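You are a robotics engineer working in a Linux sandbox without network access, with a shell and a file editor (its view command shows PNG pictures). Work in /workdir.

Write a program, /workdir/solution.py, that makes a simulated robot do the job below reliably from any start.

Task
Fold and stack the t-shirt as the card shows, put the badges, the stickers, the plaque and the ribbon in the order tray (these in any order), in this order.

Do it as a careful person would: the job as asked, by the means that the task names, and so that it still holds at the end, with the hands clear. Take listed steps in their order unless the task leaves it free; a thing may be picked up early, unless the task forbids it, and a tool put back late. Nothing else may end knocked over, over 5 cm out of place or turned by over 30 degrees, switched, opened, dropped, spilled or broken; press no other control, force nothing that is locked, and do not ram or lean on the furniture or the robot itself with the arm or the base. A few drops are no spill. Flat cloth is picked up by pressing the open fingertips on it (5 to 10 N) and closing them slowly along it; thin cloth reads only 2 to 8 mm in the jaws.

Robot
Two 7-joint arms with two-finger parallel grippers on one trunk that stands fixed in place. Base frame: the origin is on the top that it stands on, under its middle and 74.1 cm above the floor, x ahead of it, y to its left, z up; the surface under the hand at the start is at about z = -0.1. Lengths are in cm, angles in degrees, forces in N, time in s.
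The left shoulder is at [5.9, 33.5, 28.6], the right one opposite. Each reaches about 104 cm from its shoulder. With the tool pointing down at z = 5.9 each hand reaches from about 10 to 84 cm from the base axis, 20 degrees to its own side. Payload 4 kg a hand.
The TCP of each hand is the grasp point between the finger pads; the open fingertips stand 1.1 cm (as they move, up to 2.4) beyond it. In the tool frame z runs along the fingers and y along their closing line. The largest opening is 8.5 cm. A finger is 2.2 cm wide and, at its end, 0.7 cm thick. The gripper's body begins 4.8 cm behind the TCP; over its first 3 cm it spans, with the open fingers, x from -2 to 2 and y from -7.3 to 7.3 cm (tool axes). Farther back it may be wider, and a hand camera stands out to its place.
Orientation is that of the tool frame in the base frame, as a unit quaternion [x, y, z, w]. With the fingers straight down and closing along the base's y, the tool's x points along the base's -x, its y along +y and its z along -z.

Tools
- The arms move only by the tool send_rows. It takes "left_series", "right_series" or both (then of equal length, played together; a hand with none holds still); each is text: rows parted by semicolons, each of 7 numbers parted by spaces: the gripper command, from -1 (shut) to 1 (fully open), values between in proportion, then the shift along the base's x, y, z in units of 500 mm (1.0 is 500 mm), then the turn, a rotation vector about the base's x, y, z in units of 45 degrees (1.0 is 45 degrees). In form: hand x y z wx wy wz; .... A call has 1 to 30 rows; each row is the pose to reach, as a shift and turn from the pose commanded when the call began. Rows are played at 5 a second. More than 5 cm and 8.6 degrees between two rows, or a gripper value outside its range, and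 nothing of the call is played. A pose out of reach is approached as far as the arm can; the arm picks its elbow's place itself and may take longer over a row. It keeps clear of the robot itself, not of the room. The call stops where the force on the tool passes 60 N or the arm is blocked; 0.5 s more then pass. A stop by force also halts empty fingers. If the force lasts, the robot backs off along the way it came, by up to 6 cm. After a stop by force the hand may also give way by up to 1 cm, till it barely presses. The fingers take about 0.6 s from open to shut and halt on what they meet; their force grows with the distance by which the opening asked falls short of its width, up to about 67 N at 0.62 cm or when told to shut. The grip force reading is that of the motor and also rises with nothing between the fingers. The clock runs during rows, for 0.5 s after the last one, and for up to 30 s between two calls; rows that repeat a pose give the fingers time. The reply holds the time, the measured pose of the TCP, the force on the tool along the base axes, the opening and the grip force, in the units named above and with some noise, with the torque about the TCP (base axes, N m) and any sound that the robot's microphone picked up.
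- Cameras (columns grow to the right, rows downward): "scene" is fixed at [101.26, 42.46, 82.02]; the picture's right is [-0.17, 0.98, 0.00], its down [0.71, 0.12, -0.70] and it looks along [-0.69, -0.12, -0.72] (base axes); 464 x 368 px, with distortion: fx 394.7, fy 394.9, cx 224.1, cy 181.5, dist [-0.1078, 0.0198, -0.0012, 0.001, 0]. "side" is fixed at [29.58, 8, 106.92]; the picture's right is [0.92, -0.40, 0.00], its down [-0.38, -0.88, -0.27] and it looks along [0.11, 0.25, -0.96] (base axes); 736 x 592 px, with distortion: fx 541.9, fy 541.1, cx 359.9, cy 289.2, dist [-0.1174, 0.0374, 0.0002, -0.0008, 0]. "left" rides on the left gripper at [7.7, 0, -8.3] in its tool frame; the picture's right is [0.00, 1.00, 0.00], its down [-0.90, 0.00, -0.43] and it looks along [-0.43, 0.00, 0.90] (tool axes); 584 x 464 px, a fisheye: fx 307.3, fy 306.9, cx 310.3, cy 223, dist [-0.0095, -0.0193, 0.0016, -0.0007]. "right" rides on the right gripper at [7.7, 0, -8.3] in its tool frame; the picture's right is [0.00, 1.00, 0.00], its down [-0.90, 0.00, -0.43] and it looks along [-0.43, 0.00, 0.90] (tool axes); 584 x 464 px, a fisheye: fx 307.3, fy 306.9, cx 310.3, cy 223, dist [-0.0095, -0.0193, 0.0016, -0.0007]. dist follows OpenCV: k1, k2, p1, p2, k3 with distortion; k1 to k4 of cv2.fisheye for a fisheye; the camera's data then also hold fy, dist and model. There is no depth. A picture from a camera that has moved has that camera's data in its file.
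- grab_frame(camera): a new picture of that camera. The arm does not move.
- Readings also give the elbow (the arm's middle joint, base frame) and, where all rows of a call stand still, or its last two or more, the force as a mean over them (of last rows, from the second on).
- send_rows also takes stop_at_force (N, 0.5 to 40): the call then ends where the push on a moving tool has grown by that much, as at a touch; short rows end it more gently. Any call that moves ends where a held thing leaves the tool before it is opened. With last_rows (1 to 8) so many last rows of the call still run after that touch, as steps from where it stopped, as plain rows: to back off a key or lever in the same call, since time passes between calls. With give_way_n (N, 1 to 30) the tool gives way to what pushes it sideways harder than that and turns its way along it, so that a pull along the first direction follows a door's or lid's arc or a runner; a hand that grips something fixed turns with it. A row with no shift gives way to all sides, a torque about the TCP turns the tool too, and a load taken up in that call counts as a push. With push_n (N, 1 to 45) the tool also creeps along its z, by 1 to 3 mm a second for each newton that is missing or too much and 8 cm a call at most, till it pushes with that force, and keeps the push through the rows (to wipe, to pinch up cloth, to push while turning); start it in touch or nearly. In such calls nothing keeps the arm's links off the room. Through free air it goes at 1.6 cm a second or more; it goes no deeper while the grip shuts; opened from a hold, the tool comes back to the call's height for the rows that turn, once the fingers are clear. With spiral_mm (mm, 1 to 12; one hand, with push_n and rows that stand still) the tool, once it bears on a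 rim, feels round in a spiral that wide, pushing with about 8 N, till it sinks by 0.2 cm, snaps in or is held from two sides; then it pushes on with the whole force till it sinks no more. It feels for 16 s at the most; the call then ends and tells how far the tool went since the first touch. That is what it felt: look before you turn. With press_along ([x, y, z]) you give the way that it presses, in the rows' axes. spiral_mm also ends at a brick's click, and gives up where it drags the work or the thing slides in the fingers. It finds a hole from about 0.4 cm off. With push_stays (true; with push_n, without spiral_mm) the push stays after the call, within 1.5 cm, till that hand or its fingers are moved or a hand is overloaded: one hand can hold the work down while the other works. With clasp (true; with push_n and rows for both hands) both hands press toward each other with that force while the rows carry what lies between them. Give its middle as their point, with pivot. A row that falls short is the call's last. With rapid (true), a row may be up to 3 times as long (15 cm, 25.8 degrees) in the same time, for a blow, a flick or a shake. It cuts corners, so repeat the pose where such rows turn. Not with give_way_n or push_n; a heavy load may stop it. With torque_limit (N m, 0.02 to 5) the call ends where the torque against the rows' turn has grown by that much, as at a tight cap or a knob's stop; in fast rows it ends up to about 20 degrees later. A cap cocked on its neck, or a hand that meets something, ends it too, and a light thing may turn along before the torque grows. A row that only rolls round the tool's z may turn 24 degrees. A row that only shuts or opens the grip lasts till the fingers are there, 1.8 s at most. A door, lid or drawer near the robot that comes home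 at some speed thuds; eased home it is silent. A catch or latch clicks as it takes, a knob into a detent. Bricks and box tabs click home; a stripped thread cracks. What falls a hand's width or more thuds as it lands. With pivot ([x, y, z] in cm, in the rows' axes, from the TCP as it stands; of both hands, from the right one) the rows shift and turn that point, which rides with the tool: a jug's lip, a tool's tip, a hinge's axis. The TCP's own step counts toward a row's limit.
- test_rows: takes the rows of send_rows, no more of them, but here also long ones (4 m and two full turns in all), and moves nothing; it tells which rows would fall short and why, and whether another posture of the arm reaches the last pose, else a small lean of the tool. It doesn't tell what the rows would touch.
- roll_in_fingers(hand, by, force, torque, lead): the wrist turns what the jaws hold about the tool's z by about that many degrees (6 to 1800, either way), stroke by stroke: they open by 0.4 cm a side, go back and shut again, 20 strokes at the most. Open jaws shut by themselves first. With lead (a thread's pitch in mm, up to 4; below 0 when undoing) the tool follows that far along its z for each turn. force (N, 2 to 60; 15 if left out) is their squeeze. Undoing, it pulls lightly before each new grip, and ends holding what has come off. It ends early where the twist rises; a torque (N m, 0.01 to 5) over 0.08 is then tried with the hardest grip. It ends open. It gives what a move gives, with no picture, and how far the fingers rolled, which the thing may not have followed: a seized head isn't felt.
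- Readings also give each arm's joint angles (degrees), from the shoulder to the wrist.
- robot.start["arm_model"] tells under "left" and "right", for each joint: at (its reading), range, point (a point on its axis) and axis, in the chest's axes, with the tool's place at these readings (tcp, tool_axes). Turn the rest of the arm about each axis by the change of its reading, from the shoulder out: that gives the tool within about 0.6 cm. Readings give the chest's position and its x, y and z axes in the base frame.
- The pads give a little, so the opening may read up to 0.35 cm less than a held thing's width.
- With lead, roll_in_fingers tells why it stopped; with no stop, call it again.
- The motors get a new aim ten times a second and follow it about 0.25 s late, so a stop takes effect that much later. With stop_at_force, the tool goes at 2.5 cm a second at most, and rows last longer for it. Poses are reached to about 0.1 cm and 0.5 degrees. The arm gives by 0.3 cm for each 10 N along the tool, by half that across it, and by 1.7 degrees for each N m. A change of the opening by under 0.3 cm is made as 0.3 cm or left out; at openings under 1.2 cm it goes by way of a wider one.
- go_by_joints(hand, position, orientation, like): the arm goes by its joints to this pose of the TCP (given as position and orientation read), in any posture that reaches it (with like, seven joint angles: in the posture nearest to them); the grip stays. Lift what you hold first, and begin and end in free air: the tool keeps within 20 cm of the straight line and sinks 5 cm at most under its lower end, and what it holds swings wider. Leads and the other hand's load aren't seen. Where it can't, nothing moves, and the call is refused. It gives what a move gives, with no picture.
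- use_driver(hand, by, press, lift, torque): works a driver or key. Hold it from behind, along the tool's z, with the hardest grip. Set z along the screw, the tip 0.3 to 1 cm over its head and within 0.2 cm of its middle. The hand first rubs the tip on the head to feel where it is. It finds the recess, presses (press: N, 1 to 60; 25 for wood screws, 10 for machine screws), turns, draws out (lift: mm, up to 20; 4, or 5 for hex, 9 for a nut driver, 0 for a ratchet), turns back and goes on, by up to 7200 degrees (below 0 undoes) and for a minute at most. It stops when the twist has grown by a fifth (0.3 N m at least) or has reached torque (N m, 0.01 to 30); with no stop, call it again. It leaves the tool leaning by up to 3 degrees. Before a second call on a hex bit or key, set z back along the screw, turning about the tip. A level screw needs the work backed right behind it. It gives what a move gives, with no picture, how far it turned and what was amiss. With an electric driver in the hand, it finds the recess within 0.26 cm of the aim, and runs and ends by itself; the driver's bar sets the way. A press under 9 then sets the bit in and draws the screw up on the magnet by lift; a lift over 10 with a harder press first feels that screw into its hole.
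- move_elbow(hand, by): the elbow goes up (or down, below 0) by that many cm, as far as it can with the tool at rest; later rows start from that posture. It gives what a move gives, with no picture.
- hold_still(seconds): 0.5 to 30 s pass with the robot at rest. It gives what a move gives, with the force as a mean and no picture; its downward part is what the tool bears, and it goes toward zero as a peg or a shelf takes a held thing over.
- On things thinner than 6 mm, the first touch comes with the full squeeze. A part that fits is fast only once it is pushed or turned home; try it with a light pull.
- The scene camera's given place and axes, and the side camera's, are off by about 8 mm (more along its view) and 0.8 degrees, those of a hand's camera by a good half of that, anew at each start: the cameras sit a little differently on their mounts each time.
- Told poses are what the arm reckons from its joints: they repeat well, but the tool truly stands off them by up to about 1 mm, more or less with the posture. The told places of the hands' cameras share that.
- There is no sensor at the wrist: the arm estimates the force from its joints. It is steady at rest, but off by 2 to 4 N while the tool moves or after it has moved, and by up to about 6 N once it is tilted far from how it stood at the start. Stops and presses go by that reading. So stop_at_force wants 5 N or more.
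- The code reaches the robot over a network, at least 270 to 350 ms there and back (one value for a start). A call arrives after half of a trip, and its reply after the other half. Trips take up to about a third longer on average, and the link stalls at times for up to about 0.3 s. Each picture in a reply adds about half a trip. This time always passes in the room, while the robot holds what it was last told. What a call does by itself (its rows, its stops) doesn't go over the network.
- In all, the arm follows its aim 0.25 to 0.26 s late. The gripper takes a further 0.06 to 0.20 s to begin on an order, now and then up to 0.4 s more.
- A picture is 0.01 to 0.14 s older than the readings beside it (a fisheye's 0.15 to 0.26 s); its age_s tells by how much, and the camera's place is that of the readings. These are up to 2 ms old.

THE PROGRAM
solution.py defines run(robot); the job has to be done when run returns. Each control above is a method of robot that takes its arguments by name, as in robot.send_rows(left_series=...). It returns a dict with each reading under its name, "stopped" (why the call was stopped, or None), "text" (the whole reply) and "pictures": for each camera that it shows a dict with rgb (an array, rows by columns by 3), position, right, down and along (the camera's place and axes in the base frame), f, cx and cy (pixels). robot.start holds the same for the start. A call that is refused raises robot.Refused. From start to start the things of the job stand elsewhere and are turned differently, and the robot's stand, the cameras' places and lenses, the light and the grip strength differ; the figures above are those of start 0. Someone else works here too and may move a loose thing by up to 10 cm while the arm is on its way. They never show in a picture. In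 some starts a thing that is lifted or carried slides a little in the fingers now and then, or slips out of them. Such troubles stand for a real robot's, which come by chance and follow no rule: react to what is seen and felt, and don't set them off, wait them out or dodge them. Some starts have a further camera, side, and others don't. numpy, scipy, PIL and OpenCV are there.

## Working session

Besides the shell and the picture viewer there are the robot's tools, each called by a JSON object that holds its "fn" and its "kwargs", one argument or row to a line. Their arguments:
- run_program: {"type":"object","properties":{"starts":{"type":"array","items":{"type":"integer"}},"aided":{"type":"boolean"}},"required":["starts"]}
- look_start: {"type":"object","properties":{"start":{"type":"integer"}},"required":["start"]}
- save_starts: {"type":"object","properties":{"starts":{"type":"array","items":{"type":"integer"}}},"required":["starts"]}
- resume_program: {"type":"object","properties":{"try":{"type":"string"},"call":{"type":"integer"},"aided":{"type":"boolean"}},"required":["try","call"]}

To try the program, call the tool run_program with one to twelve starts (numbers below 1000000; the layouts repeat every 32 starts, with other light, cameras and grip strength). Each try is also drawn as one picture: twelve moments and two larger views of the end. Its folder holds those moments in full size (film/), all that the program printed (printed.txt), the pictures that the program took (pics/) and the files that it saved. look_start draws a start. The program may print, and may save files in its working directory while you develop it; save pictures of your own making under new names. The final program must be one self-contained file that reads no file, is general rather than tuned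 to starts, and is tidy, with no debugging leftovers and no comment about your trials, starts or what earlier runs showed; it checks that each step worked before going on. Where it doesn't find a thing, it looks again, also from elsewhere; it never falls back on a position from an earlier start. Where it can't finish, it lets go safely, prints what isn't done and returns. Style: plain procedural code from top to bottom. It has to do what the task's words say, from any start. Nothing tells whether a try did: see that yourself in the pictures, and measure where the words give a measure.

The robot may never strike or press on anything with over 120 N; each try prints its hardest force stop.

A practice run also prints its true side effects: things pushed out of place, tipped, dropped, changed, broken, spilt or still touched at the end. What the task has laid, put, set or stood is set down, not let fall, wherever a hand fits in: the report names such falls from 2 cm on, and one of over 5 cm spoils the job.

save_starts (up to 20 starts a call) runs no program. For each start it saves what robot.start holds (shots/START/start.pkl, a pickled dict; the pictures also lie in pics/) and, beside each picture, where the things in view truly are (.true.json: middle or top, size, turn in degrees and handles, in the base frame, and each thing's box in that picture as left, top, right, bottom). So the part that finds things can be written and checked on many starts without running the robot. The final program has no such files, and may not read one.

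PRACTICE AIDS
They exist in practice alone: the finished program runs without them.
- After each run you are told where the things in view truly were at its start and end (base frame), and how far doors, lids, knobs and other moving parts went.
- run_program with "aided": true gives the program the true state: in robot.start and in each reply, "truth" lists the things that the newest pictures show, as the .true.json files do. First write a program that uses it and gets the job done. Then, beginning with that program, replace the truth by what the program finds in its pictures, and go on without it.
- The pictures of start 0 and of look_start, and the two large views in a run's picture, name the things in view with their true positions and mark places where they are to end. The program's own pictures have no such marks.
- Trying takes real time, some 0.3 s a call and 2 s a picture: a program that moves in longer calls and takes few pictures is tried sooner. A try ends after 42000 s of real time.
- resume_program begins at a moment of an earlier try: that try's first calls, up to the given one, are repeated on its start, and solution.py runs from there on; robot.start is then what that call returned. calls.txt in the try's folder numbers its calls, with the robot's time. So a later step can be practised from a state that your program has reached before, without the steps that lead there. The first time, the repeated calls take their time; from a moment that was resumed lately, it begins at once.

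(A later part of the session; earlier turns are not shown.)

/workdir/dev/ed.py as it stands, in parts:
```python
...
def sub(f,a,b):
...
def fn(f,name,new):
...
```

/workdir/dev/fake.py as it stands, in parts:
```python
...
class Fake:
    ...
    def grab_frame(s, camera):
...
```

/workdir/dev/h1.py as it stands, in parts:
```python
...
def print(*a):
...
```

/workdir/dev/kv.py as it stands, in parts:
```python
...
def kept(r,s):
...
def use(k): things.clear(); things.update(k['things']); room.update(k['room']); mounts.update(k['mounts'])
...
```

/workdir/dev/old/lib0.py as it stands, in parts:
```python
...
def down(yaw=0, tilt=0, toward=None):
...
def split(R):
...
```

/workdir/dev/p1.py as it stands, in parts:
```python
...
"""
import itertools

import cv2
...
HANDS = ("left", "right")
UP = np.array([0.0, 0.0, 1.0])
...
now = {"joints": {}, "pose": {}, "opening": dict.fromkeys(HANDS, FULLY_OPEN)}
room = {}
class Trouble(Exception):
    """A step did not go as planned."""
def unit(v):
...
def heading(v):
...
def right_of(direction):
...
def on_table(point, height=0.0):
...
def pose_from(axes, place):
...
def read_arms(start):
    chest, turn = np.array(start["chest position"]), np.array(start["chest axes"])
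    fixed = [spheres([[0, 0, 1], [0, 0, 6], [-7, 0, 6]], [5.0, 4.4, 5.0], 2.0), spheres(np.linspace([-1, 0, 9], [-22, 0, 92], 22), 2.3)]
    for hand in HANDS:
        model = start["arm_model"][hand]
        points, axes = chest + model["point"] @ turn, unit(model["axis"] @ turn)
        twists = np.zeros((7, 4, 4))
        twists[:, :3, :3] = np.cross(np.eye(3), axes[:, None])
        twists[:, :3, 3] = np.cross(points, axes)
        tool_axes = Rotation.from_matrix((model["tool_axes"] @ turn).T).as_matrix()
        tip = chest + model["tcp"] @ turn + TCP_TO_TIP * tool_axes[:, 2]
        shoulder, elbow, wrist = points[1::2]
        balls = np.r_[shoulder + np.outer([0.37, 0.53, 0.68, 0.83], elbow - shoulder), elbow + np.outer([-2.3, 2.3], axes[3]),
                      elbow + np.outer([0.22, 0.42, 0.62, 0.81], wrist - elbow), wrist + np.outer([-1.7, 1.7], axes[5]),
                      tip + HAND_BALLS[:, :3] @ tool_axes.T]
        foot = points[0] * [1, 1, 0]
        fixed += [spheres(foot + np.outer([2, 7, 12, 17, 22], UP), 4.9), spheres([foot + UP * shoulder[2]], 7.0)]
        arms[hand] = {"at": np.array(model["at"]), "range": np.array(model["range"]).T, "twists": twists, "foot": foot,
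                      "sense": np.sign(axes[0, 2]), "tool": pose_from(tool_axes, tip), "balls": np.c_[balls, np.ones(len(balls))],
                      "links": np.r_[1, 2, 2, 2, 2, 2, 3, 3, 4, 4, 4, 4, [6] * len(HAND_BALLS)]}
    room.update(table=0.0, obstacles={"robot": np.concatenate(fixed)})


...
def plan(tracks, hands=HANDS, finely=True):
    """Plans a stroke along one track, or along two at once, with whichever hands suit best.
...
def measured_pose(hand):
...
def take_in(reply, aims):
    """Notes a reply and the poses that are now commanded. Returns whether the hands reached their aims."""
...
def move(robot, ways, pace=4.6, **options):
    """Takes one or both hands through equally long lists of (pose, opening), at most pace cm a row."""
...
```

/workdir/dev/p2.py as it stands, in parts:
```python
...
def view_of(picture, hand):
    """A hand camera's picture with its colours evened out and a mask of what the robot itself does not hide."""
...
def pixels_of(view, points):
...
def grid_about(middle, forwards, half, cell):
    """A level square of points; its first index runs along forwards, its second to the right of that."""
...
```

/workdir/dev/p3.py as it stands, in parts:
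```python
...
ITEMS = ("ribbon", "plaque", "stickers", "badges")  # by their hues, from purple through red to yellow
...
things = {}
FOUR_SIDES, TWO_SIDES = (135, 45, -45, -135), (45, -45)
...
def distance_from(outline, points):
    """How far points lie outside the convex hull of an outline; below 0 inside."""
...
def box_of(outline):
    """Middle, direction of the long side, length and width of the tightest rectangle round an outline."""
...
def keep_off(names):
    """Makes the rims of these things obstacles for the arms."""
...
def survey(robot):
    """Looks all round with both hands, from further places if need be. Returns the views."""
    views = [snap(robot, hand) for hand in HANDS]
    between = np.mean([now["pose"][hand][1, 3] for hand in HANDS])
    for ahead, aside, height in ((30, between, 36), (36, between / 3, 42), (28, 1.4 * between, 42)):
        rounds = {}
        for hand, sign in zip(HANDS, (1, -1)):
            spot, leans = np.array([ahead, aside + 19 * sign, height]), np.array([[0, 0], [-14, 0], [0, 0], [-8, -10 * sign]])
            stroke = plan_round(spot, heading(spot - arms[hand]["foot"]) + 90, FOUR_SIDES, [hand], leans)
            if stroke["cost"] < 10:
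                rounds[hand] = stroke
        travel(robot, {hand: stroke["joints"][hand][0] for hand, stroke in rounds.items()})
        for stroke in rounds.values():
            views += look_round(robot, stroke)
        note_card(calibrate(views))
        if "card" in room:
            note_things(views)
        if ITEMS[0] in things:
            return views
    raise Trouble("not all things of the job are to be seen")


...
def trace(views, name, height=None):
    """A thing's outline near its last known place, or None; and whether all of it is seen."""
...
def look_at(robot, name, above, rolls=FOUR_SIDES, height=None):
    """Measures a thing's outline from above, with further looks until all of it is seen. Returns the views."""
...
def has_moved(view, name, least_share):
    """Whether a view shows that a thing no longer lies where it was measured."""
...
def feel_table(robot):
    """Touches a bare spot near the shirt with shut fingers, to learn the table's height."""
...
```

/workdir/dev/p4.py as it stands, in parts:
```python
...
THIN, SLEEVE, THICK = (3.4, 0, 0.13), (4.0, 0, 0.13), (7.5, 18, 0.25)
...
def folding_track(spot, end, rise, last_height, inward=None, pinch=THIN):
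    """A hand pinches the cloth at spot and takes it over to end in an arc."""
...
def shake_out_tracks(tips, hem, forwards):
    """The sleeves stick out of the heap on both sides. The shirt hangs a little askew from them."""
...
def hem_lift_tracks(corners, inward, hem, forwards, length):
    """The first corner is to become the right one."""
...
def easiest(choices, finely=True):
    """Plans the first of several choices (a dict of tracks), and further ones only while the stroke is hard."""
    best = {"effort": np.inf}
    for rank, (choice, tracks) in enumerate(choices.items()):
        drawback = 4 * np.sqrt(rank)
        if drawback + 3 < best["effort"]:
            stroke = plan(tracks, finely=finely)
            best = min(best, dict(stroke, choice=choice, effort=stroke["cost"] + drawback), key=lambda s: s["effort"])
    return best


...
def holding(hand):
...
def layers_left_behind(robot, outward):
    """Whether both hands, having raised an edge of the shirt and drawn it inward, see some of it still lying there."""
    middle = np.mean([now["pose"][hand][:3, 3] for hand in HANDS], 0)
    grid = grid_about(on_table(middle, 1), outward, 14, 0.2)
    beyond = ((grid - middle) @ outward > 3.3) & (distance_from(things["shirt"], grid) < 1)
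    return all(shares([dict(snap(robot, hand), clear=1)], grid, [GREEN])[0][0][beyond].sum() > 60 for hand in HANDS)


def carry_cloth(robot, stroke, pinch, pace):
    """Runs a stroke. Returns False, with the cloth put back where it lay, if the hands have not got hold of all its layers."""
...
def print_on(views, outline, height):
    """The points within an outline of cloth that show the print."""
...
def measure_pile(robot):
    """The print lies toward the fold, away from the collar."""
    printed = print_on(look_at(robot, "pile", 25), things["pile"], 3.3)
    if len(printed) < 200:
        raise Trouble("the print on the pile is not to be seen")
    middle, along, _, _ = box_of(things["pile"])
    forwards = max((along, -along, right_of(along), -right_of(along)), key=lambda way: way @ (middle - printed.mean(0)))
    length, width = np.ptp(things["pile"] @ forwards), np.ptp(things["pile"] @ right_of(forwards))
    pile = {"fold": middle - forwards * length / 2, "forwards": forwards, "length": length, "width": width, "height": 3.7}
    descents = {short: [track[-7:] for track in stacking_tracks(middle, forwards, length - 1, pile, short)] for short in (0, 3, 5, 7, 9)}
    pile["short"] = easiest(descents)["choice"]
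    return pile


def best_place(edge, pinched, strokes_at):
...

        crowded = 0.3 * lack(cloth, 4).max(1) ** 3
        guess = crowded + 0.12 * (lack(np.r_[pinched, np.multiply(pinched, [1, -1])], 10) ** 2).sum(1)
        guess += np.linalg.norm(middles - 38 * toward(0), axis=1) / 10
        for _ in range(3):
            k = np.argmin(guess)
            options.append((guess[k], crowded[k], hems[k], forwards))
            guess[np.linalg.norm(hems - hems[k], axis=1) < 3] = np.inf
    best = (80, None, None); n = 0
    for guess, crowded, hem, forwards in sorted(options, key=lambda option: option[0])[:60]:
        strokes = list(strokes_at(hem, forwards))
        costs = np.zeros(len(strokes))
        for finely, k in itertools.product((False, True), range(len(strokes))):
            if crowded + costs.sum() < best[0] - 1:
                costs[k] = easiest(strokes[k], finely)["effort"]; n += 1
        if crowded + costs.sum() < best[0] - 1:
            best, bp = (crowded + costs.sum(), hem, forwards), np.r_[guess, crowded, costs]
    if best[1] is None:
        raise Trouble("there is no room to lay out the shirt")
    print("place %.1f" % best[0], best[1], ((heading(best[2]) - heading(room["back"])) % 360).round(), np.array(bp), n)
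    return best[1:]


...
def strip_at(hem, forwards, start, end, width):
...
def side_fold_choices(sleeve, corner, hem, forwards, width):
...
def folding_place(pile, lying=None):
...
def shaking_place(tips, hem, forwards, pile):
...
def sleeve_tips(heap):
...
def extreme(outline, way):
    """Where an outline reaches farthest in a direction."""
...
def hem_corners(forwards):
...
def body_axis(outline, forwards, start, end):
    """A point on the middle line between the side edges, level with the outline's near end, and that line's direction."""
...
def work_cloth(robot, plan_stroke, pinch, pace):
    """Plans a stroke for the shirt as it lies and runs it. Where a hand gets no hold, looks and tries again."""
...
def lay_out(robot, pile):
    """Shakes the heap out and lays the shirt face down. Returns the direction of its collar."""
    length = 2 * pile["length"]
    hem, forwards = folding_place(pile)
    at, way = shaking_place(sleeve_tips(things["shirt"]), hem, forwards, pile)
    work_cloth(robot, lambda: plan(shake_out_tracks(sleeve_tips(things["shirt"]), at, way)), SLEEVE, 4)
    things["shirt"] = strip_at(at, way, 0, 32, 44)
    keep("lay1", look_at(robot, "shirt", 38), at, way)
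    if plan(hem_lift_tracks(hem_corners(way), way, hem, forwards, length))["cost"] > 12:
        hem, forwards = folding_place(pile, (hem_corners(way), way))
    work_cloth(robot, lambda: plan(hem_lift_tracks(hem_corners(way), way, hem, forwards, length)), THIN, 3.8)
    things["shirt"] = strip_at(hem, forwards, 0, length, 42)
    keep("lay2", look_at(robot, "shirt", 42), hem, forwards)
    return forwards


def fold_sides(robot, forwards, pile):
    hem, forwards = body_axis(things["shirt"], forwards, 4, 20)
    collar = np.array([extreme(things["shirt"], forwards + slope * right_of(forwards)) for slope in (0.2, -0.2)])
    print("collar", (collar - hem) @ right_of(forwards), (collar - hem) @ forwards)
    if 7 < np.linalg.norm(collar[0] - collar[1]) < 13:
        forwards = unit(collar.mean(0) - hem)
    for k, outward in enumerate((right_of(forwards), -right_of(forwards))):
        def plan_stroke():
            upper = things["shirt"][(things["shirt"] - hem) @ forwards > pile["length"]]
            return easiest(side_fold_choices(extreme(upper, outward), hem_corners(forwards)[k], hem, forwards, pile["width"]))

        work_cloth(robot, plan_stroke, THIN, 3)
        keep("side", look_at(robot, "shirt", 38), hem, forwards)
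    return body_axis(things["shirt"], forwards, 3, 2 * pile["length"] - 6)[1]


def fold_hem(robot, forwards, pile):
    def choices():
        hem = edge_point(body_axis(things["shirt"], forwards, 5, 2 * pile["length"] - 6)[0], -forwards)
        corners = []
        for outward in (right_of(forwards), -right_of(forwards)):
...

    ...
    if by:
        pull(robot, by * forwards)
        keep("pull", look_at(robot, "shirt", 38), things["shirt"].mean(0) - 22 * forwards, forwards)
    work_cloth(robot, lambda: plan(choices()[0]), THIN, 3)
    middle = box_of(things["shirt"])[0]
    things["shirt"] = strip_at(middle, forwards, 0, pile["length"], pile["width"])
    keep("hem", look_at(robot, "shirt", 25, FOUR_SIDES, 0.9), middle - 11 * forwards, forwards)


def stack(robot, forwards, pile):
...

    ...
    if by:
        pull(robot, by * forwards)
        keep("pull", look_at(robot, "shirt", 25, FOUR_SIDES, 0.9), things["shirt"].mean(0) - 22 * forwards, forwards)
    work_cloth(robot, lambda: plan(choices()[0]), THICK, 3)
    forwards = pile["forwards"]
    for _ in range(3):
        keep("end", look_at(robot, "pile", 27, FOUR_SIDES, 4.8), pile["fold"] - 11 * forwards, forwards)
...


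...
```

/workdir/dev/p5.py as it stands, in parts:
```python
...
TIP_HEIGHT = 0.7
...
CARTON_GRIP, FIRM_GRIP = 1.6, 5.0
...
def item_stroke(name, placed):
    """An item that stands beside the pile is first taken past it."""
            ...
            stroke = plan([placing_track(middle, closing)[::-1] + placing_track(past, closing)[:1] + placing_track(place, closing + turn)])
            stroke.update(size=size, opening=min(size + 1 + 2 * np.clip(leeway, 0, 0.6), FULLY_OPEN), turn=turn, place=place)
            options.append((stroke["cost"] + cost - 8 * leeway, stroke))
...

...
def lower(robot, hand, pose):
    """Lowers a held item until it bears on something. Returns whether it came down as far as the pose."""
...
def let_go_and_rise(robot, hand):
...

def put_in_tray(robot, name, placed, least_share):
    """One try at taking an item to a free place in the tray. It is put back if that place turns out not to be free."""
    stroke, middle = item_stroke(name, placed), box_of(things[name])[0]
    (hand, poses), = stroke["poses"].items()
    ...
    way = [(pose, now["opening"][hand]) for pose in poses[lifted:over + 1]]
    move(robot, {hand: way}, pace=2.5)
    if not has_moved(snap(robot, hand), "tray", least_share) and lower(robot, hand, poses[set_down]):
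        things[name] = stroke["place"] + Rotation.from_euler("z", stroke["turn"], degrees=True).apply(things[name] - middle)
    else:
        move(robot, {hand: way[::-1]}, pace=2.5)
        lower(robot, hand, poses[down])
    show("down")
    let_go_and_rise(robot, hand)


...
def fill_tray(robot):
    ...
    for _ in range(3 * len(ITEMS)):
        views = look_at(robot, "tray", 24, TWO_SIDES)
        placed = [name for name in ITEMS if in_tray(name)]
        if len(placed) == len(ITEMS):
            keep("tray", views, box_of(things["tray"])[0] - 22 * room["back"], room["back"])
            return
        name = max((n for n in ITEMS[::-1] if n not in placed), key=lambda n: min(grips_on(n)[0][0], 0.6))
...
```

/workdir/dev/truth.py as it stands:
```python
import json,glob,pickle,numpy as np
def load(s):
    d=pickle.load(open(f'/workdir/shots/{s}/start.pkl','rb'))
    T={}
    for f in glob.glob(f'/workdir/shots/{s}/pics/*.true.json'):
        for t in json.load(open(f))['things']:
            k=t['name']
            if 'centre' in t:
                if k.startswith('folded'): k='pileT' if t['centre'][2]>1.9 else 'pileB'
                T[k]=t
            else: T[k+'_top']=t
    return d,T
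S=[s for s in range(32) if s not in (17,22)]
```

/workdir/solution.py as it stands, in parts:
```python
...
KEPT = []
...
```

```bash
cd /workdir/dev && export OMP_NUM_THREADS=1 OPENBLAS_NUM_THREADS=1; cat st.py; python3 ev.py 023 1 8 14 28 9 20; python3 - <<'E'
from truth import load
d,T=load(1)
for k,v in T.items(): print(k,{a:b for a,b in v.items() if a!='box'})
E
```

```text
exec(open('kv.py').read())
def heights(k,mid,way,half=15,cell=.1,zs=np.arange(-.2,10,.2)):
    use(k); V=k['views']; G=[]
    for v in V:
        g=np.log(v['rgb'][...,1].astype('f')+8); G.append(cv2.GaussianBlur(g,(0,0),.8)-cv2.GaussianBlur(g,(0,0),4))
    sc=[]
    for z in zs:
        g=grid_about(on_table(mid,z),way,half,cell); P=[pixels_of(v,g).astype('f') for v in V]
        I=[cv2.remap(a*v['clear'],p,None,1) for a,v,p in zip(G,V,P)]
        I=[i/np.sqrt(cv2.GaussianBlur(i*i,(0,0),3)+1e-5) for i in I]
        sc.append(cv2.GaussianBlur(sum(I)**2-sum(i*i for i in I),(0,0),5))
    sc=ndimage.gaussian_filter1d(np.array(sc),1,axis=0); H=cv2.medianBlur(np.float32(zs[sc.argmax(0)]),5)
    g=grid_about(on_table(mid),way,half,cell)+cv2.GaussianBlur(H,(0,0),1.5)[...,None]*UP
    W=[cv2.remap(v['clear'],pixels_of(v,g).astype('f'),None,0)[::-1,:,None].astype('f') for v in V]
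    im=sum(orth(v,g)*w for v,w in zip(V,W))/np.maximum(sum(W),1)
    return H[::-1],im.astype('uint8')
def hpic(H,lo,hi):
    im=cv2.applyColorMap(np.uint8(np.clip((np.floor(H*2)/2-lo)/(hi-lo),0,1)*255),cv2.COLORMAP_TURBO)
    return im
if __name__=='__main__':
    ims=[];L=[]
    for s in (0,1,10,13,16,19):
        k=kept('016',s)[4]; use(k); H,im=heights(k,box_of(things['shirt'])[0],k['way'],zs=np.arange(-.2,6,.2))
        c=H[60:250,70:230]; ims+=[pic(k,15,2,0,n=300),hpic(H,0,5)]; L+=[s,'%.1f %.1f'%(np.median(c),np.percentile(c,99))]
    cv2.imwrite('a.png',montage(ims,6,300,L))
1 corners (0.1,-7.8) (0.9,9.6) (20.5,8.3) (20.0,-8.5) neck (20.7,-0.9) hem (19.2,-3.5) (19.8,3.3) top 7.6 | pile (-0.7,-6.4) (-0.8,7.4) (19.4,9.6) (19.5,-8.8) 4.1
8 corners (0.5,9.2) (20.5,8.7) (19.4,-8.7) (-0.0,-8.4) neck (20.3,0.5) hem (19.1,-3.1) (19.9,1.9) top 7.3 | pile (-0.6,7.4) (19.5,9.6) (19.4,-8.9) (-0.6,-6.5) 4.1
14 corners (-0.3,-9.8) (-0.4,8.7) (18.8,8.9) (19.1,-10.3) neck (19.9,0.0) hem (19.1,-4.0) (18.7,2.7) top 7.1 | pile (-0.5,-6.7) (-0.6,7.2) (19.6,9.5) (19.7,-9.1) 4.1
28 corners (0.7,-9.4) (0.6,8.1) (20.3,7.9) (19.9,-8.2) neck (20.8,0.5) hem (20.3,-3.1) (20.5,3.1) top 8.0 | pile (-0.3,-6.7) (-0.5,7.2) (19.7,9.5) (19.8,-9.0) 4.1
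9 corners (-0.6,-8.5) (0.1,10.1) (20.7,8.8) (19.9,-8.6) neck (18.9,0.5) hem (19.7,-3.3) (19.9,3.4) top 7.8 | pile (-0.5,-6.7) (-0.6,7.2) (19.6,9.4) (19.6,-9.1) 4.1
20 corners (1.2,-9.5) (0.8,9.0) (21.7,7.5) (21.0,-9.2) neck (20.5,-0.4) hem (20.7,-5.0) (20.8,1.7) top 8.1 | pile (-0.5,-6.5) (-0.4,7.3) (19.6,9.5) (19.6,-9.0) 4.1
green t-shirt {'name': 'green t-shirt', 'centre': [29.1, -14.9, 3.2], 'corners': [[20.1, -21.8, 0.4], [41.8, -15.8, 0.8], [37.4, -7.9, 0.1], [17.1, -17.0, 0.3]], 'top_z': 11.1, 'own_corners': [[26.0, -22.2, 0.1], [28.5, -15.4, 0.1], [40.1, -14.8, 0.1], [19.8, -16.5, 0.1]], 'lies_open': 0.21, 'neck': [34.8, -8.4, 0.5]}
badges {'name': 'badges', 'centre': [42.7, -36.7, 1.5], 'size': [6.6, 4.3, 3.0], 'yaw': 37.0, 'tilt': 0, 'foot_top_z': [0.0, 3.0]}
order tray_top {'name': 'order tray', 'top': [61.4, -33.7, 0.4], 'size': [22.3, 14.8], 'yaw': -43.0}
stickers {'name': 'stickers', 'centre': [48.5, -40.5, 1.7], 'size': [4.5, 4.2, 3.3], 'yaw': -39.0, 'tilt': 0, 'foot_top_z': [0.0, 3.3]}
plaque {'name': 'plaque', 'centre': [52.6, -46.8, 1.1], 'size': [6.3, 3.7, 2.1], 'yaw': 67.0, 'tilt': 0, 'foot_top_z': [0.0, 2.1]}
ribbon {'name': 'ribbon', 'centre': [59.6, -53.2, 1.3], 'size': [4.6, 4.6, 2.7], 'yaw': -172.0, 'tilt': 0, 'foot_top_z': [0.0, 2.7]}
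pileT {'name': 'folded green t-shirt', 'centre': [33.5, -53.8, 3.0], 'corners': [[21.3, -58.8, 3.0], [32.3, -67.2, 3.0], [46.2, -52.4, 3.6], [31.5, -41.2, 3.7]], 'top_z': 4.1}
pileB {'name': 'folded green t-shirt', 'centre': [33.3, -53.0, 1.0], 'corners': [[21.0, -57.3, 1.3], [31.6, -66.1, 1.2], [46.0, -52.2, 1.6], [31.9, -40.4, 1.7]], 'top_z': 2.0}
order tray {'name': 'order tray', 'centre': [61.4, -33.7, 1.5], 'size': [22.9, 15.4, 3.1], 'yaw': -43.0, 'tilt': 0, 'foot_top_z': [0.0, 3.1]}
```

View /workdir/dev/a.png

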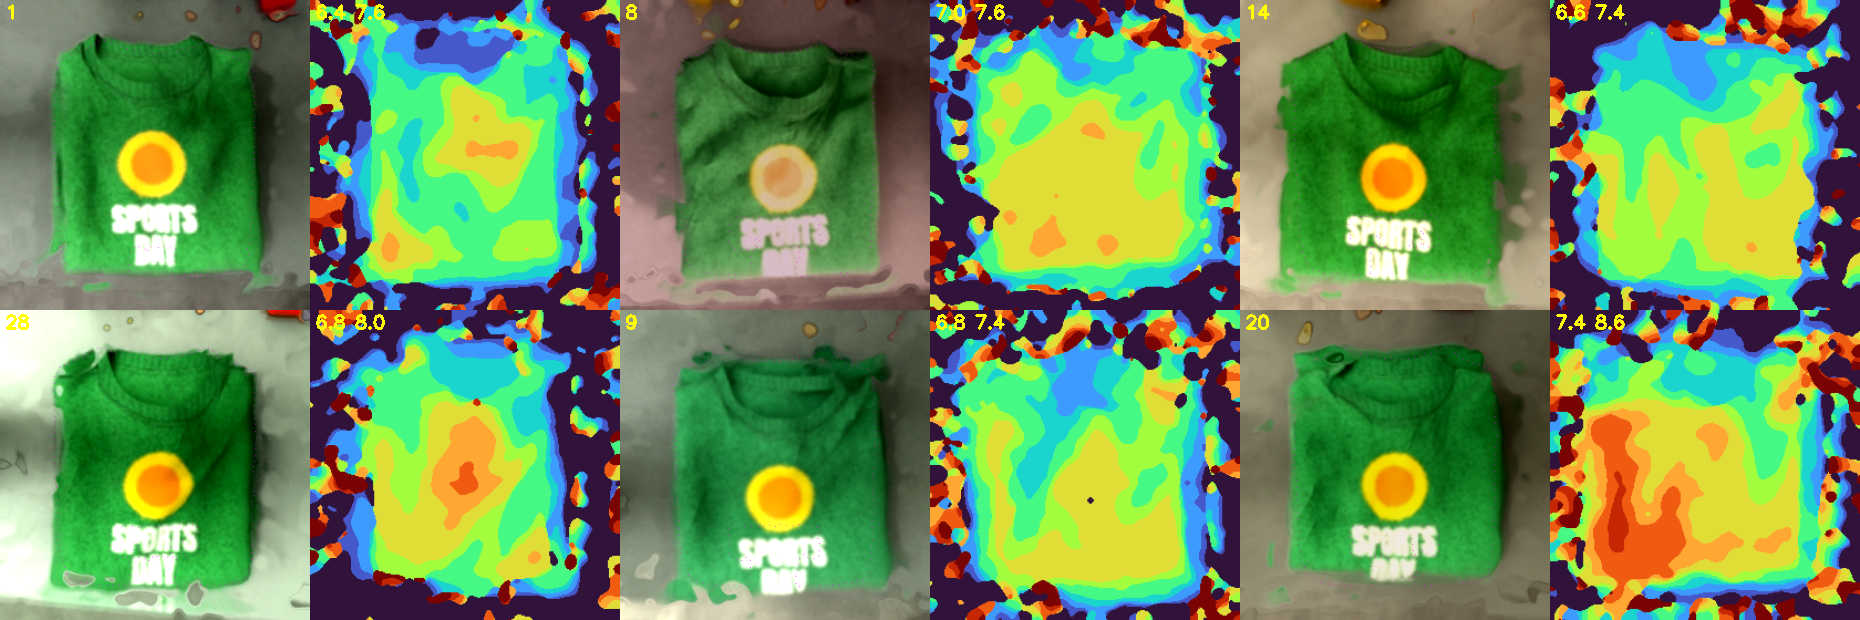

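```bash
cd /workdir/dev && export OMP_NUM_THREADS=1 OPENBLAS_NUM_THREADS=1; cat > t42.py <<'E'
exec(open('kv.py').read())
def area(o): return cv2.contourArea(np.float32(o[:,:2]))
for r in sys.argv[1:]:
  for s in sorted((int(d.split('start')[-1]) for d in glob.glob(f'/workdir/data/{r}_start*'))):
    try: K=kept(r,s)
    except Exception: continue
    out=f'{r} {s:3d}'
    for k in K:
        use(k); f=k['way']; o=things['shirt']
        if k['tag'] in('lay1','lay2'):
            c=hem_corners(f); out+=' | %s hem %.1f len %.1f span %.1f area %.0f'%(k['tag'],np.linalg.norm(c[0]-c[1]),np.ptp(o@f),np.ptp(o@right_of(f)),area(o))
            if k['tag']=='lay2':
                h,a=body_axis(o,f,4,20); x=(o-h)@right_of(a); out+=' sl %.1f %.1f pr %d'%(x.min(),x.max(),len(print_on([dict(v,hsv=cv2.cvtColor(v['rgb'].astype('f'),cv2.COLOR_RGB2HSV)) for v in k['views']],strip_at(h,a,0,38,24),.4)))
        if k['tag']=='side': out+=' | %.1f'%box_of(o)[3]
        if k['tag']=='hem': out+=' | %.1f x %.1f'%box_of(o)[2:]
    print(out)
E
python3 t42.py 021 022 023
```

```text
021   0 | lay1 hem 30.6 len 31.2 span 41.0 area 876 | lay2 hem 30.7 len 44.1 span 43.4 area 1401 sl -21.2 22.1 pr 0 | 31.0 | 19.1 | 21.9 x 19.4
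021   1 | lay1 hem 31.4 len 31.1 span 41.6 area 885 | lay2 hem 30.4 len 44.6 span 43.1 area 1424 sl -20.9 22.2 pr 0 | 29.8 | 18.6
021   2 | lay1 hem 31.3 len 31.2 span 40.7 area 887 | lay2 hem 30.3 len 44.1 span 43.5 area 1421 sl -21.1 22.4 pr 0 | 30.6 | 19.0 | 21.7 x 19.5
021   4 | lay1 hem 30.3 len 31.1 span 40.2 area 856 | lay2 hem 29.5 len 43.8 span 42.6 area 1391 sl -21.9 20.7 pr 0 | 31.3 | 18.7 | 21.9 x 20.2
021   8 | lay1 hem 29.7 len 29.6 span 40.3 area 830 | lay2 hem 29.6 len 43.4 span 45.6 area 1401 sl -22.1 23.6 pr 0 | 31.1 | 18.6 | 22.1 x 19.4
021  10 | lay1 hem 30.5 len 30.2 span 41.3 area 854 | lay2 hem 30.0 len 44.1 span 47.7 area 1440 sl -23.9 23.8 pr 0 | 33.8 | 19.1 | 22.0 x 19.5
021  13 | lay1 hem 30.3 len 33.0 span 40.8 area 866 | lay2 hem 30.4 len 44.1 span 48.3 area 1441 sl -24.7 23.7 pr 0 | 34.3 | 18.8 | 21.5 x 19.5
021  14 | lay1 hem 31.3 len 31.5 span 41.0 area 892 | lay2 hem 30.4 len 44.7 span 45.2 area 1447 sl -22.4 22.8 pr 0 | 31.2 | 18.8
021  16 | lay1 hem 30.2 len 31.0 span 39.5 area 848 | lay2 hem 29.9 len 43.1 span 41.9 area 1358 sl -21.3 20.6 pr 0 | 30.6 | 18.4 | 22.1 x 18.5
021  19 | lay1 hem 30.1 len 31.5 span 41.3 area 873 | lay2 hem 30.4 len 43.9 span 45.6 area 1441 sl -23.2 22.4 pr 0 | 33.3 | 19.6 | 22.0 x 19.4
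021  20 | lay1 hem 29.9 len 31.4 span 41.9 area 873 | lay2 hem 29.6 len 44.0 span 44.8 area 1421 sl -22.2 22.6 pr 0 | 31.9 | 19.0 | 22.2 x 20.1
021  26 | lay1 hem 29.6 len 30.5 span 41.6 area 867 | lay2 hem 30.1 len 44.0 span 45.1 area 1415 sl -23.7 21.3 pr 0 | 33.2 | 19.2 | 22.0 x 19.8
022   3
022   5
022   6
022   7
022  11
022  12
022  15
022  23
022  24
022  27
022  29
022  31Traceback (most recent call last):
  File "/workdir/dev/t42.py", line 9, in <module>
    use(k); f=k['way']; o=things['shirt']
              ~^^^^^^^
KeyError: 'way'
```

```bash
cd /workdir/dev && export OMP_NUM_THREADS=1 OPENBLAS_NUM_THREADS=1; sed -i "s/    for k in K:/    for k in [k for k in K if 'way' in k]:/" t42.py; python3 t42.py 023; python3 km.py 023 230 -8 lay2,side,hem,end 1 14 20 18
```

```text
023   0 | lay1 hem 30.7 len 31.5 span 40.1 area 868 | lay2 hem 30.3 len 44.6 span 42.7 area 1378 sl -19.1 23.9 pr 9 | 28.1 | 18.4 | 22.1 x 19.4
023   1 | lay1 hem 31.4 len 31.8 span 42.1 area 906 | lay2 hem 30.9 len 45.0 span 45.2 area 1466 sl -21.6 23.7 pr 0 | 30.1 | 18.7 | 23.5 x 19.5
023   8 | lay1 hem 29.7 len 30.1 span 40.4 area 828 | lay2 hem 29.3 len 43.5 span 46.6 area 1395 sl -23.2 23.4 pr 0 | 32.8 | 18.3 | 22.9 x 18.8
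023   9 | lay1 hem 30.8 len 30.9 span 41.6 area 874 | lay2 hem 30.5 len 44.2 span 43.8 area 1420 sl -21.2 22.6 pr 0 | 30.5 | 19.3 | 22.0 x 20.5
023  11 | lay1 hem 30.7 len 32.1 span 40.6 area 878 | lay2 hem 30.0 len 44.3 span 42.0 area 1427 sl -21.2 20.9 pr 0 | 30.6 | 19.6 | 22.6 x 19.5
023  12 | lay1 hem 29.8 len 30.8 span 42.3 area 837 | lay2 hem 29.0 len 43.5 span 44.2 area 1397 sl -22.1 22.0 pr 0 | 31.7 | 19.3 | 21.9 x 20.3
023  14 | lay1 hem 30.4 len 32.0 span 41.7 area 882 | lay2 hem 30.1 len 44.8 span 46.1 area 1427 sl -23.9 22.2 pr 0 | 33.8 | 19.5 | 23.1 x 19.8
023  18 | lay1 hem 30.6 len 29.7 span 39.1 area 819 | lay2 hem 30.4 len 42.3 span 40.6 area 1292 sl -19.1 21.2 pr 0 | 29.2 | 18.8 | 21.4 x 19.7
023  20 | lay1 hem 30.0 len 30.8 span 42.3 area 876 | lay2 hem 30.2 len 45.0 span 46.4 area 1450 sl -24.5 22.0 pr 0 | 34.7 | 19.8 | 22.6 x 20.1
023  25 | lay1 hem 30.5 len 31.5 span 39.2 area 870 | lay2 hem 30.3 len 44.0 span 39.0 area 1356 sl -19.8 19.2 pr 0 | 29.0 | 18.8 | 22.0 x 19.0
023  26 | lay1 hem 30.5 len 31.7 span 41.3 area 884 | lay2 hem 29.1 len 44.2 span 44.9 area 1433 sl -22.3 22.6 pr 0 | 31.5 | 18.4 | 22.4 x 19.1
023  28 | lay1 hem 30.8 len 31.9 span 40.1 area 873 | lay2 hem 29.0 len 44.2 span 40.3 area 1384 sl -19.8 20.4 pr 0 | 29.1 | 18.0 | 23.0 x 19.1
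```

View /workdir/dev/a.png

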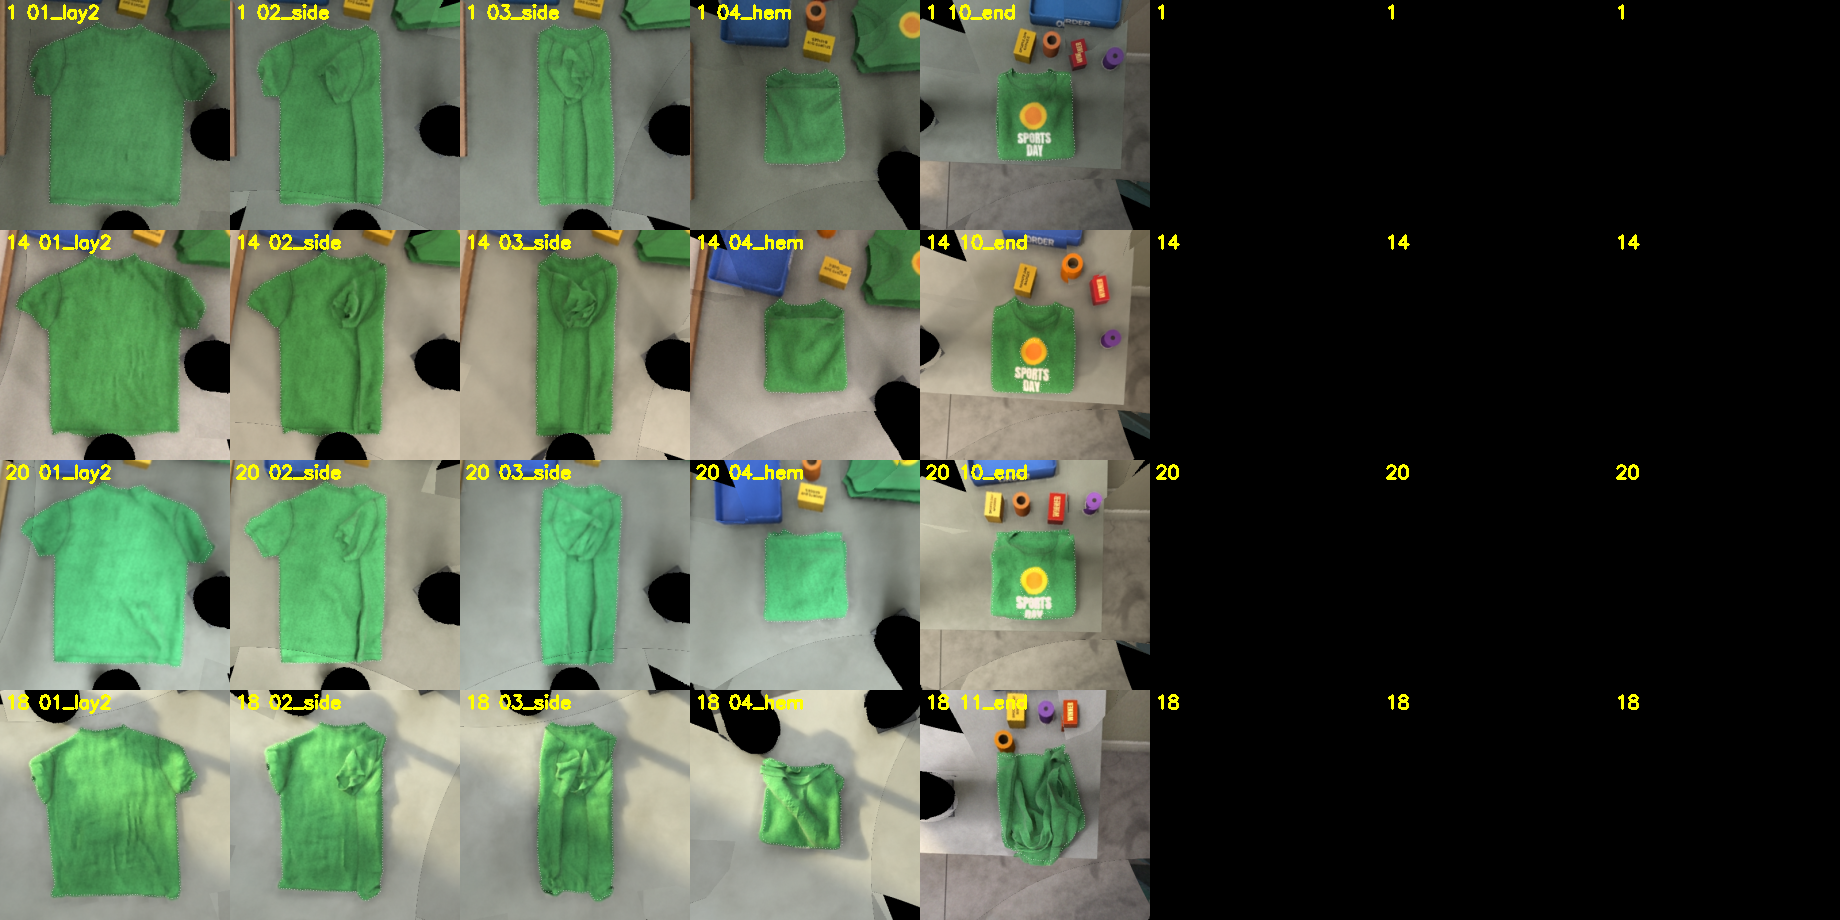

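```bash
cd /workdir/dev && export OMP_NUM_THREADS=1 OPENBLAS_NUM_THREADS=1; mkdir -p v24 && cp p?.py dbg.py h1.py v24/; cat ed.py; cat > x.py <<'E'
from ed import *
import re
# strip the debugging lines
for f in 'p3.py p4.py p5.py'.split():
    s=open(f).read()
    s=re.sub(r'(?m)^ *(if pinch is THICK and len\(scoop\) == 2: )?(show|print)\((?!"Trying).*\n','',s)
    open(f,'w').write(s)
sub('p4.py','best = (80, None, None); n = 0','best = (80, None, None)')
sub('p4.py','["effort"]; n += 1','["effort"]')
sub('p4.py','best, bp = (crowded + costs.sum(), hem, forwards), np.r_[guess, crowded, costs]','best = (crowded + costs.sum(), hem, forwards)')
sub('p4.py','    for guess, crowded, hem, forwards in sorted(','    for _, crowded, hem, forwards in sorted(')
fn('p4.py','lay_out','''def hem_is_spread(forwards, pile):
    right, left = hem_corners(forwards)
    return 1.4 < (right - left) @ right_of(forwards) / pile["width"] < 1.9


def shake_out(robot, hem, forwards, pile):
    """Lifts the heap by its sleeves, so that it falls open, and lays it down with the hem spread out."""
    for _ in range(3):
        work_cloth(robot, lambda: plan(shake_out_tracks(sleeve_tips(things["shirt"]), hem, forwards)), SLEEVE, 4)
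        things["shirt"] = strip_at(hem, forwards, 0, 1.5 * pile["length"], 2.4 * pile["width"])
        look_at(robot, "shirt", 38)
        if hem_is_spread(forwards, pile):
            return
    raise Trouble("the shirt does not fall open")


def lay_out(robot, pile):
    """Shakes the heap out and then lays the shirt flat by its hem, face down. Returns the direction of its collar."""
    length, width = 2 * pile["length"], pile["width"]
    hem, forwards = folding_place(pile)
    at, way = shaking_place(sleeve_tips(things["shirt"]), hem, forwards, pile)
    shake_out(robot, at, way, pile)
    if plan(hem_lift_tracks(hem_corners(way), way, hem, forwards, length))["cost"] > 12:
        hem, forwards = folding_place(pile, (hem_corners(way), way))
    for lying in (way, forwards, forwards):
        work_cloth(robot, lambda: plan(hem_lift_tracks(hem_corners(lying), lying, hem, forwards, length)), THIN, 3.8)
        things["shirt"] = strip_at(hem, forwards, 0, length, 2.3 * width)
        face_down = len(print_on(look_at(robot, "shirt", 42), strip_at(hem, forwards, 5, length - 5, width), 0.4)) < LEAST_PRINT
        if face_down and hem_is_spread(forwards, pile) and np.ptp(things["shirt"] @ forwards) > 0.95 * length:
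            return forwards
    raise Trouble("the shirt does not lie flat and face down")''')
fn('p4.py','fold_sides','''def fold_sides(robot, forwards, pile):
    """Folds both sides in, with their sleeves. Returns the direction of the strip that is left."""
    hem, forwards = body_axis(things["shirt"], forwards, 4, 20)
    collar = np.array([extreme(things["shirt"], forwards + slope * right_of(forwards)) for slope in (0.2, -0.2)])
    if 7 < np.linalg.norm(collar[0] - collar[1]) < 13:
        forwards = unit(collar.mean(0) - hem)
    for k, outward in enumerate((right_of(forwards), -right_of(forwards))):
        def plan_stroke():
            upper = things["shirt"][(things["shirt"] - hem) @ forwards > pile["length"]]
            return easiest(side_fold_choices(extreme(upper, outward), hem_corners(forwards)[k], hem, forwards, pile["width"]))

        work_cloth(robot, plan_stroke, THIN, 3)
        look_at(robot, "shirt", 38)
        if ((things["shirt"] - hem) @ outward).max() > pile["width"] / 2 + 4:
            raise Trouble("a side of the shirt has not stayed folded in")
    return body_axis(things["shirt"], forwards, 3, 2 * pile["length"] - 6)[1]''')
sub('p4.py','''        keep("pull", look_at(robot, "shirt", 38), things["shirt"].mean(0) - 22 * forwards, forwards)''','''        look_at(robot, "shirt", 38)''')
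sub('p4.py','''    middle = box_of(things["shirt"])[0]
    things["shirt"] = strip_at(middle, forwards, 0, pile["length"], pile["width"])
    keep("hem", look_at(robot, "shirt", 25, FOUR_SIDES, 0.9), middle - 11 * forwards, forwards)
''','''    things["shirt"] = strip_at(box_of(things["shirt"])[0], forwards, 0, pile["length"], pile["width"])
    look_at(robot, "shirt", 25, FOUR_SIDES, 0.9)
    if abs(np.ptp(things["shirt"] @ forwards) - pile["length"]) > 5:
        raise Trouble("the hem has not stayed at the collar")
''')
sub('p4.py','''        keep("pull", look_at(robot, "shirt", 25, FOUR_SIDES, 0.9), things["shirt"].mean(0) - 22 * forwards, forwards)''','''        look_at(robot, "shirt", 25, FOUR_SIDES, 0.9)''')
s=open('p4.py').read(); s=s[:s.index('''    forwards = pile["forwards"]
    for _ in range(3):''')]+'''

def square_up(robot, pile):
    """Draws the stacked shirt back by its fold while its collar overhangs the pile. Returns whether it lies square and face up."""
    forwards, before = pile["forwards"], things["pile"]
    for pulls_left in (2, 1, 0):
        views = look_at(robot, "pile", 27, FOUR_SIDES, pile["height"] + 1.1)
        along = (things["pile"] - pile["fold"]) @ forwards
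        overhang = along.min() + along.max() - pile["length"]
        if overhang < 1.4 or not pulls_left:
            return distance_from(before, things["pile"]).max() < 2.5 and len(print_on(views, before, pile["height"] + 3)) > LEAST_PRINT
        end = pile["fold"] + UP * (pile["height"] + 1) + 3.5 * forwards
        carry_cloth(robot, plan([folding_track(end + 1.15 * overhang * forwards, end, 0.1, 1, forwards, THICK)]), THICK, 2)
'''
open('p4.py','w').write(s)
sub('p4.py','len(printed) < 200','len(printed) < LEAST_PRINT')
sub('p4.py','''the shirt

def print_on''','''the shirt

LEAST_PRINT = 200


def print_on''')
sub('p5.py','''    move(robot, {hand: way}, pace=2.5)
    if not has_moved(snap(robot, hand), "tray", least_share) and lower(robot, hand, poses[set_down]):
        things[name] = stroke["place"] + Rotation.from_euler("z", stroke["turn"], degrees=True).apply(things[name] - middle)
    else:
        move(robot, {hand: way[::-1]}, pace=2.5)
        lower(robot, hand, poses[down])
''','''    try:
        move(robot, {hand: way}, pace=2.5)
        if has_moved(snap(robot, hand), "tray", least_share) or not lower(robot, hand, poses[set_down]):
            move(robot, {hand: way[::-1]}, pace=2.5)
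            lower(robot, hand, poses[down])
    finally:
        carried = now["pose"][hand] @ np.linalg.inv(poses[down])
        things[name] = things[name] @ carried[:3, :3].T + carried[:3, 3]
''')
sub('p5.py','stroke, middle = item_stroke(name, placed), box_of(things[name])[0]','stroke = item_stroke(name, placed)')
sub('p5.py',', turn=turn, place=place)',')')
sub('p5.py','''def put_in_tray(''','''def free_hands(robot):
    """Sets down whatever the hands hold, opens them and raises them."""
    for hand in HANDS:
        pose = now["pose"][hand]
        if now["reply"][hand + "_gripper_force"] > CARTON_GRIP / 2 and holding(hand):
            lower(robot, hand, pose_from(pose[:3, :3], on_table(pose[:3, 3], TIP_HEIGHT)))
    for hand in HANDS:
        let_go_and_rise(robot, hand)


def put_in_tray(''')
sub('p5.py','''            for hand in HANDS:
                let_go_and_rise(robot, hand)
''','''            free_hands(robot)
''')
sub('p5.py','''        views = look_at(robot, "tray", 24, TWO_SIDES)''','''        look_at(robot, "tray", 24, TWO_SIDES)''')
sub('p5.py','''            keep("tray", views, box_of(things["tray"])[0] - 22 * room["back"], room["back"])
''','')
sub('p3.py','''        if ITEMS[0] in things:
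            return views
''','''        if ITEMS[0] in things:
            things["shirt"] = trace(views, "shirt")[0]
            return
''')
sub('p3.py',' if need be. Returns the views."""',' if need be."""')
open('p6.py','w').write('''

# ---------------------------------------------------------------- the job

def run(robot):
    read_arms(robot.start)
    take_in(robot.start, {})
    to_do = ["folding the t-shirt", "stacking it neatly", "filling the order tray"]
    try:
        survey(robot)
        feel_table(robot)
        keep_off(ITEMS + ("tray", "pile"))
        pile = measure_pile(robot)
        forwards = lay_out(robot, pile)
        forwards = fold_sides(robot, forwards, pile)
        fold_hem(robot, forwards, pile)
        to_do.remove("folding the t-shirt")
        stack(robot, forwards, pile)
        if square_up(robot, pile):
            to_do.remove("stacking it neatly")
        keep_off(())
        fill_tray(robot)
        to_do.remove("filling the order tray")
    except (Trouble, robot.Refused) as trouble:
        print("Stopped:", trouble)
        with contextlib.suppress(Trouble, robot.Refused):
            free_hands(robot)
    print("Not done: " + ", ".join(to_do) if to_do else "The t-shirt is on its pile and the four things are in the order tray.")
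''')
sub('p1.py','import itertools\n','import contextlib\nimport itertools\n')
E
python3 x.py
cat > dbg.py <<'E'
import re, os, sys, time, builtins, pickle, traceback
NUM = int(re.findall(r'start(\d+)', os.getcwd())[-1]) if 'start' in os.getcwd() else 0
LOG = open('log.txt', 'w'); T0 = time.time(); KEPT = []
np.set_printoptions(precision=1, suppress=True, linewidth=170)
def print(*a, **k):
    if str(a[0]).startswith(('Stopped', 'Trying')): show('TROUBLE ' + str(a[1])); builtins.print(' < '.join(f.name for f in traceback.extract_tb(a[1].__traceback__)[::-1]), file=LOG)
    builtins.print(*a, file=LOG, flush=True)
def show(tag=''):
    r = now['reply']
    print(f"[{time.time()-T0:.0f}s t={r['time']}] {tag}", *[f"{h[0]}: {measured_pose(h)[:3, 3]} Fz{r[h+'_ft_force'][2]} w{r[h+'_width']} g{r[h+'_gripper_force']}" for h in HANDS], (r.get('stopped') or '')[:70])
    if tag.startswith('TROUBLE'): print(*[now['joints'][h] for h in HANDS], re.findall(r'\(row.*?\)', r['text'])[:2])
def hook(after):
    name = after.__name__[1:]; f = globals()[name]
    def wrapped(*a, **k):
        r = f(*a, **k)
        try: after(r, sys._getframe(1).f_code.co_name, sys._getframe(1).f_locals, *a, **k)
        except Exception: print('HOOK', traceback.format_exc()[-300:])
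        return r
    globals()[name] = wrapped
def state(): return dict(things=dict(things), room=dict(room), mounts=dict(mounts), time=now['reply']['time'], pose=dict(now['pose']), looks=dict(looks), opening=dict(now['opening']))
def keep(tag, views, at, way, **more):
    out = things.get({'end': 'pile', 'tray': 'tray'}.get(tag, 'shirt'))
    m = at + 22 * way; m[2] = room['table'] + {'end': 4.5, 'tray': 2.5}.get(tag, .5); g = grid_about(m, way, 28, .14)
    im = np.zeros(g.shape, 'uint8')
    for v in views[::-1]:
        px = pixels_of(v, g).astype('f'); ok = cv2.remap(v['clear'], px, None, 0) > 0
        im[ok] = cv2.remap(v['rgb'], px, None, 1)[ok]
    im = im[::-1, :, ::-1].copy()
    for p in out[::4]: cv2.circle(im, (int(((p - m) @ right_of(way) + 28) / .14), int((28 - (p - m) @ way) / .14)), 0, (255, 255, 255), -1)
    cv2.imwrite(f'k{len(KEPT):02d}_{tag}.png', im)
    KEPT.append(dict(tag=tag, views=[{k: x for k, x in v.items() if k not in ('hsv', 'grey')} for v in views], at=at, way=way, **state(), **more))
    pickle.dump(KEPT, open('kept.pkl', 'wb'))
    show(f'{tag} {np.array(box_of(out)[2:])}')
    for t in views[-1]['truth']:
        if t['name'] == 'green t-shirt': print('    truth', {k: v for k, v in t.items() if k not in ('name', 'box')})
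def snap(robot, hand):
    r = robot.grab_frame(camera=hand); LAST[hand] = r['pictures'][hand]['rgb']
    return dict(view_of(r['pictures'][hand], hand), rgb=r['pictures'][hand]['rgb'], truth=r.get('truth', []))
LAST = {}
@hook
def _look_at(views, caller, L, robot, name, *a):
    if name == 'shirt':
        way = L.get('forwards', room['back']); tag = {'shake_out': 'lay1', 'lay_out': 'lay2', 'fold_sides': 'side', 'fold_hem': 'hem' if len(a) > 1 else 'pull', 'stack': 'pull'}.get(caller, 'again')
        keep(tag, views, L['hem'] if 'hem' in L else box_of(things['shirt'])[0] - 22 * way, way, pile=L.get('pile'))
    if caller == 'square_up': keep('end', views, L['pile']['fold'] - 11 * L['forwards'], L['forwards'], pile=L['pile'])
    if name == 'tray' and all(map(in_tray, ITEMS)): keep('tray', views, box_of(things['tray'])[0] - 22 * room['back'], room['back'])
@hook
def _move(r, caller, L, robot, ways, *a, **k):
    if caller == 'carry_cloth':
        if ways is L['scoop']:
            s = L['stroke']; print('stroke cost %.1f' % s['cost'], s.get('choice', ''), *[np.degrees(np.arccos(-s['poses'][h][s['marks'], 2, 2])).round() for h in s['poses']]); show('pinched')
        if ways is L['carry']: show('carried')
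        if ways is L['give_up']: show('TROUBLE gave up')
    if caller == 'grip_gently': h = L['hand']; print('   grip %.2f' % L['opening'], now['reply'][h + '_width'], now['reply'][h + '_gripper_force'])
    if caller in ('lower', 'feel_table') and k: show(caller)
@hook
def _layers_left_behind(r, caller, L, *a):
    for h in HANDS: cv2.imwrite(f'{h[0]}_lift{len(KEPT)}.png', LAST[h][..., ::-1])
    show(f'lifted, left behind: {r}')
@hook
def _best_place(r, *a): print('place', r[0], ((heading(r[1]) - heading(room['back'])) % 360).round(), '%.0fs' % (time.time() - T0))
@hook
def _measure_pile(r, *a): print(r)
@hook
def _item_stroke(s, caller, L, name, placed): print(name, *s['poses'], 'cost %.1f' % s['cost'], box_of(things[name])[0], np.array(box_of(things[name])[2:] + (s['size'], s['opening'])))
_go = go
def go(robot, hand, joints, splits=2):
    t, q = now['reply']['time'], now['joints'][hand]
    _go(robot, hand, joints, splits)
    e = np.abs(now['joints'][hand] - joints).max()
    if e > 6 or splits < 2: print('     go', hand, splits, 'by %.0f in %.1f s, off %.1f' % (np.abs(joints - q).max(), now['reply']['time'] - t, e))
run2 = run
def run(robot):
    try: run2(robot)
    except Trouble as e: print('Stopped', e)
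    except Exception: print(traceback.format_exc())
E
bash mk.sh p1.py p2.py p3.py p4.py p5.py p6.py dbg.py; python3 -m pyflakes ../solution.py 2>&1 | head; cat p1.py p2.py p3.py p4.py p5.py p6.py | grep -nE 'print\(|show\(|keep\('
```

```text
import re
def sub(f,a,b):
    s=open(f).read(); assert a in s,(f,a); open(f,'w').write(s.replace(a,b))
def fn(f,name,new):
    s=open(f).read(); m=re.search(r'^def %s\(.*?(?=^\n\n|\Z)'%name,s,re.S|re.M); open(f,'w').write(s[:m.start()]+new.lstrip('\n')+s[m.end()+(0 if new else 2):])
python3.13: No module named pyflakes
1312:            print("Trying again:", trouble)
1340:        print("Stopped:", trouble)
1343:    print("Not done: " + ", ".join(to_do) if to_do else "The t-shirt is on its pile and the four things are in the order tray.")
```

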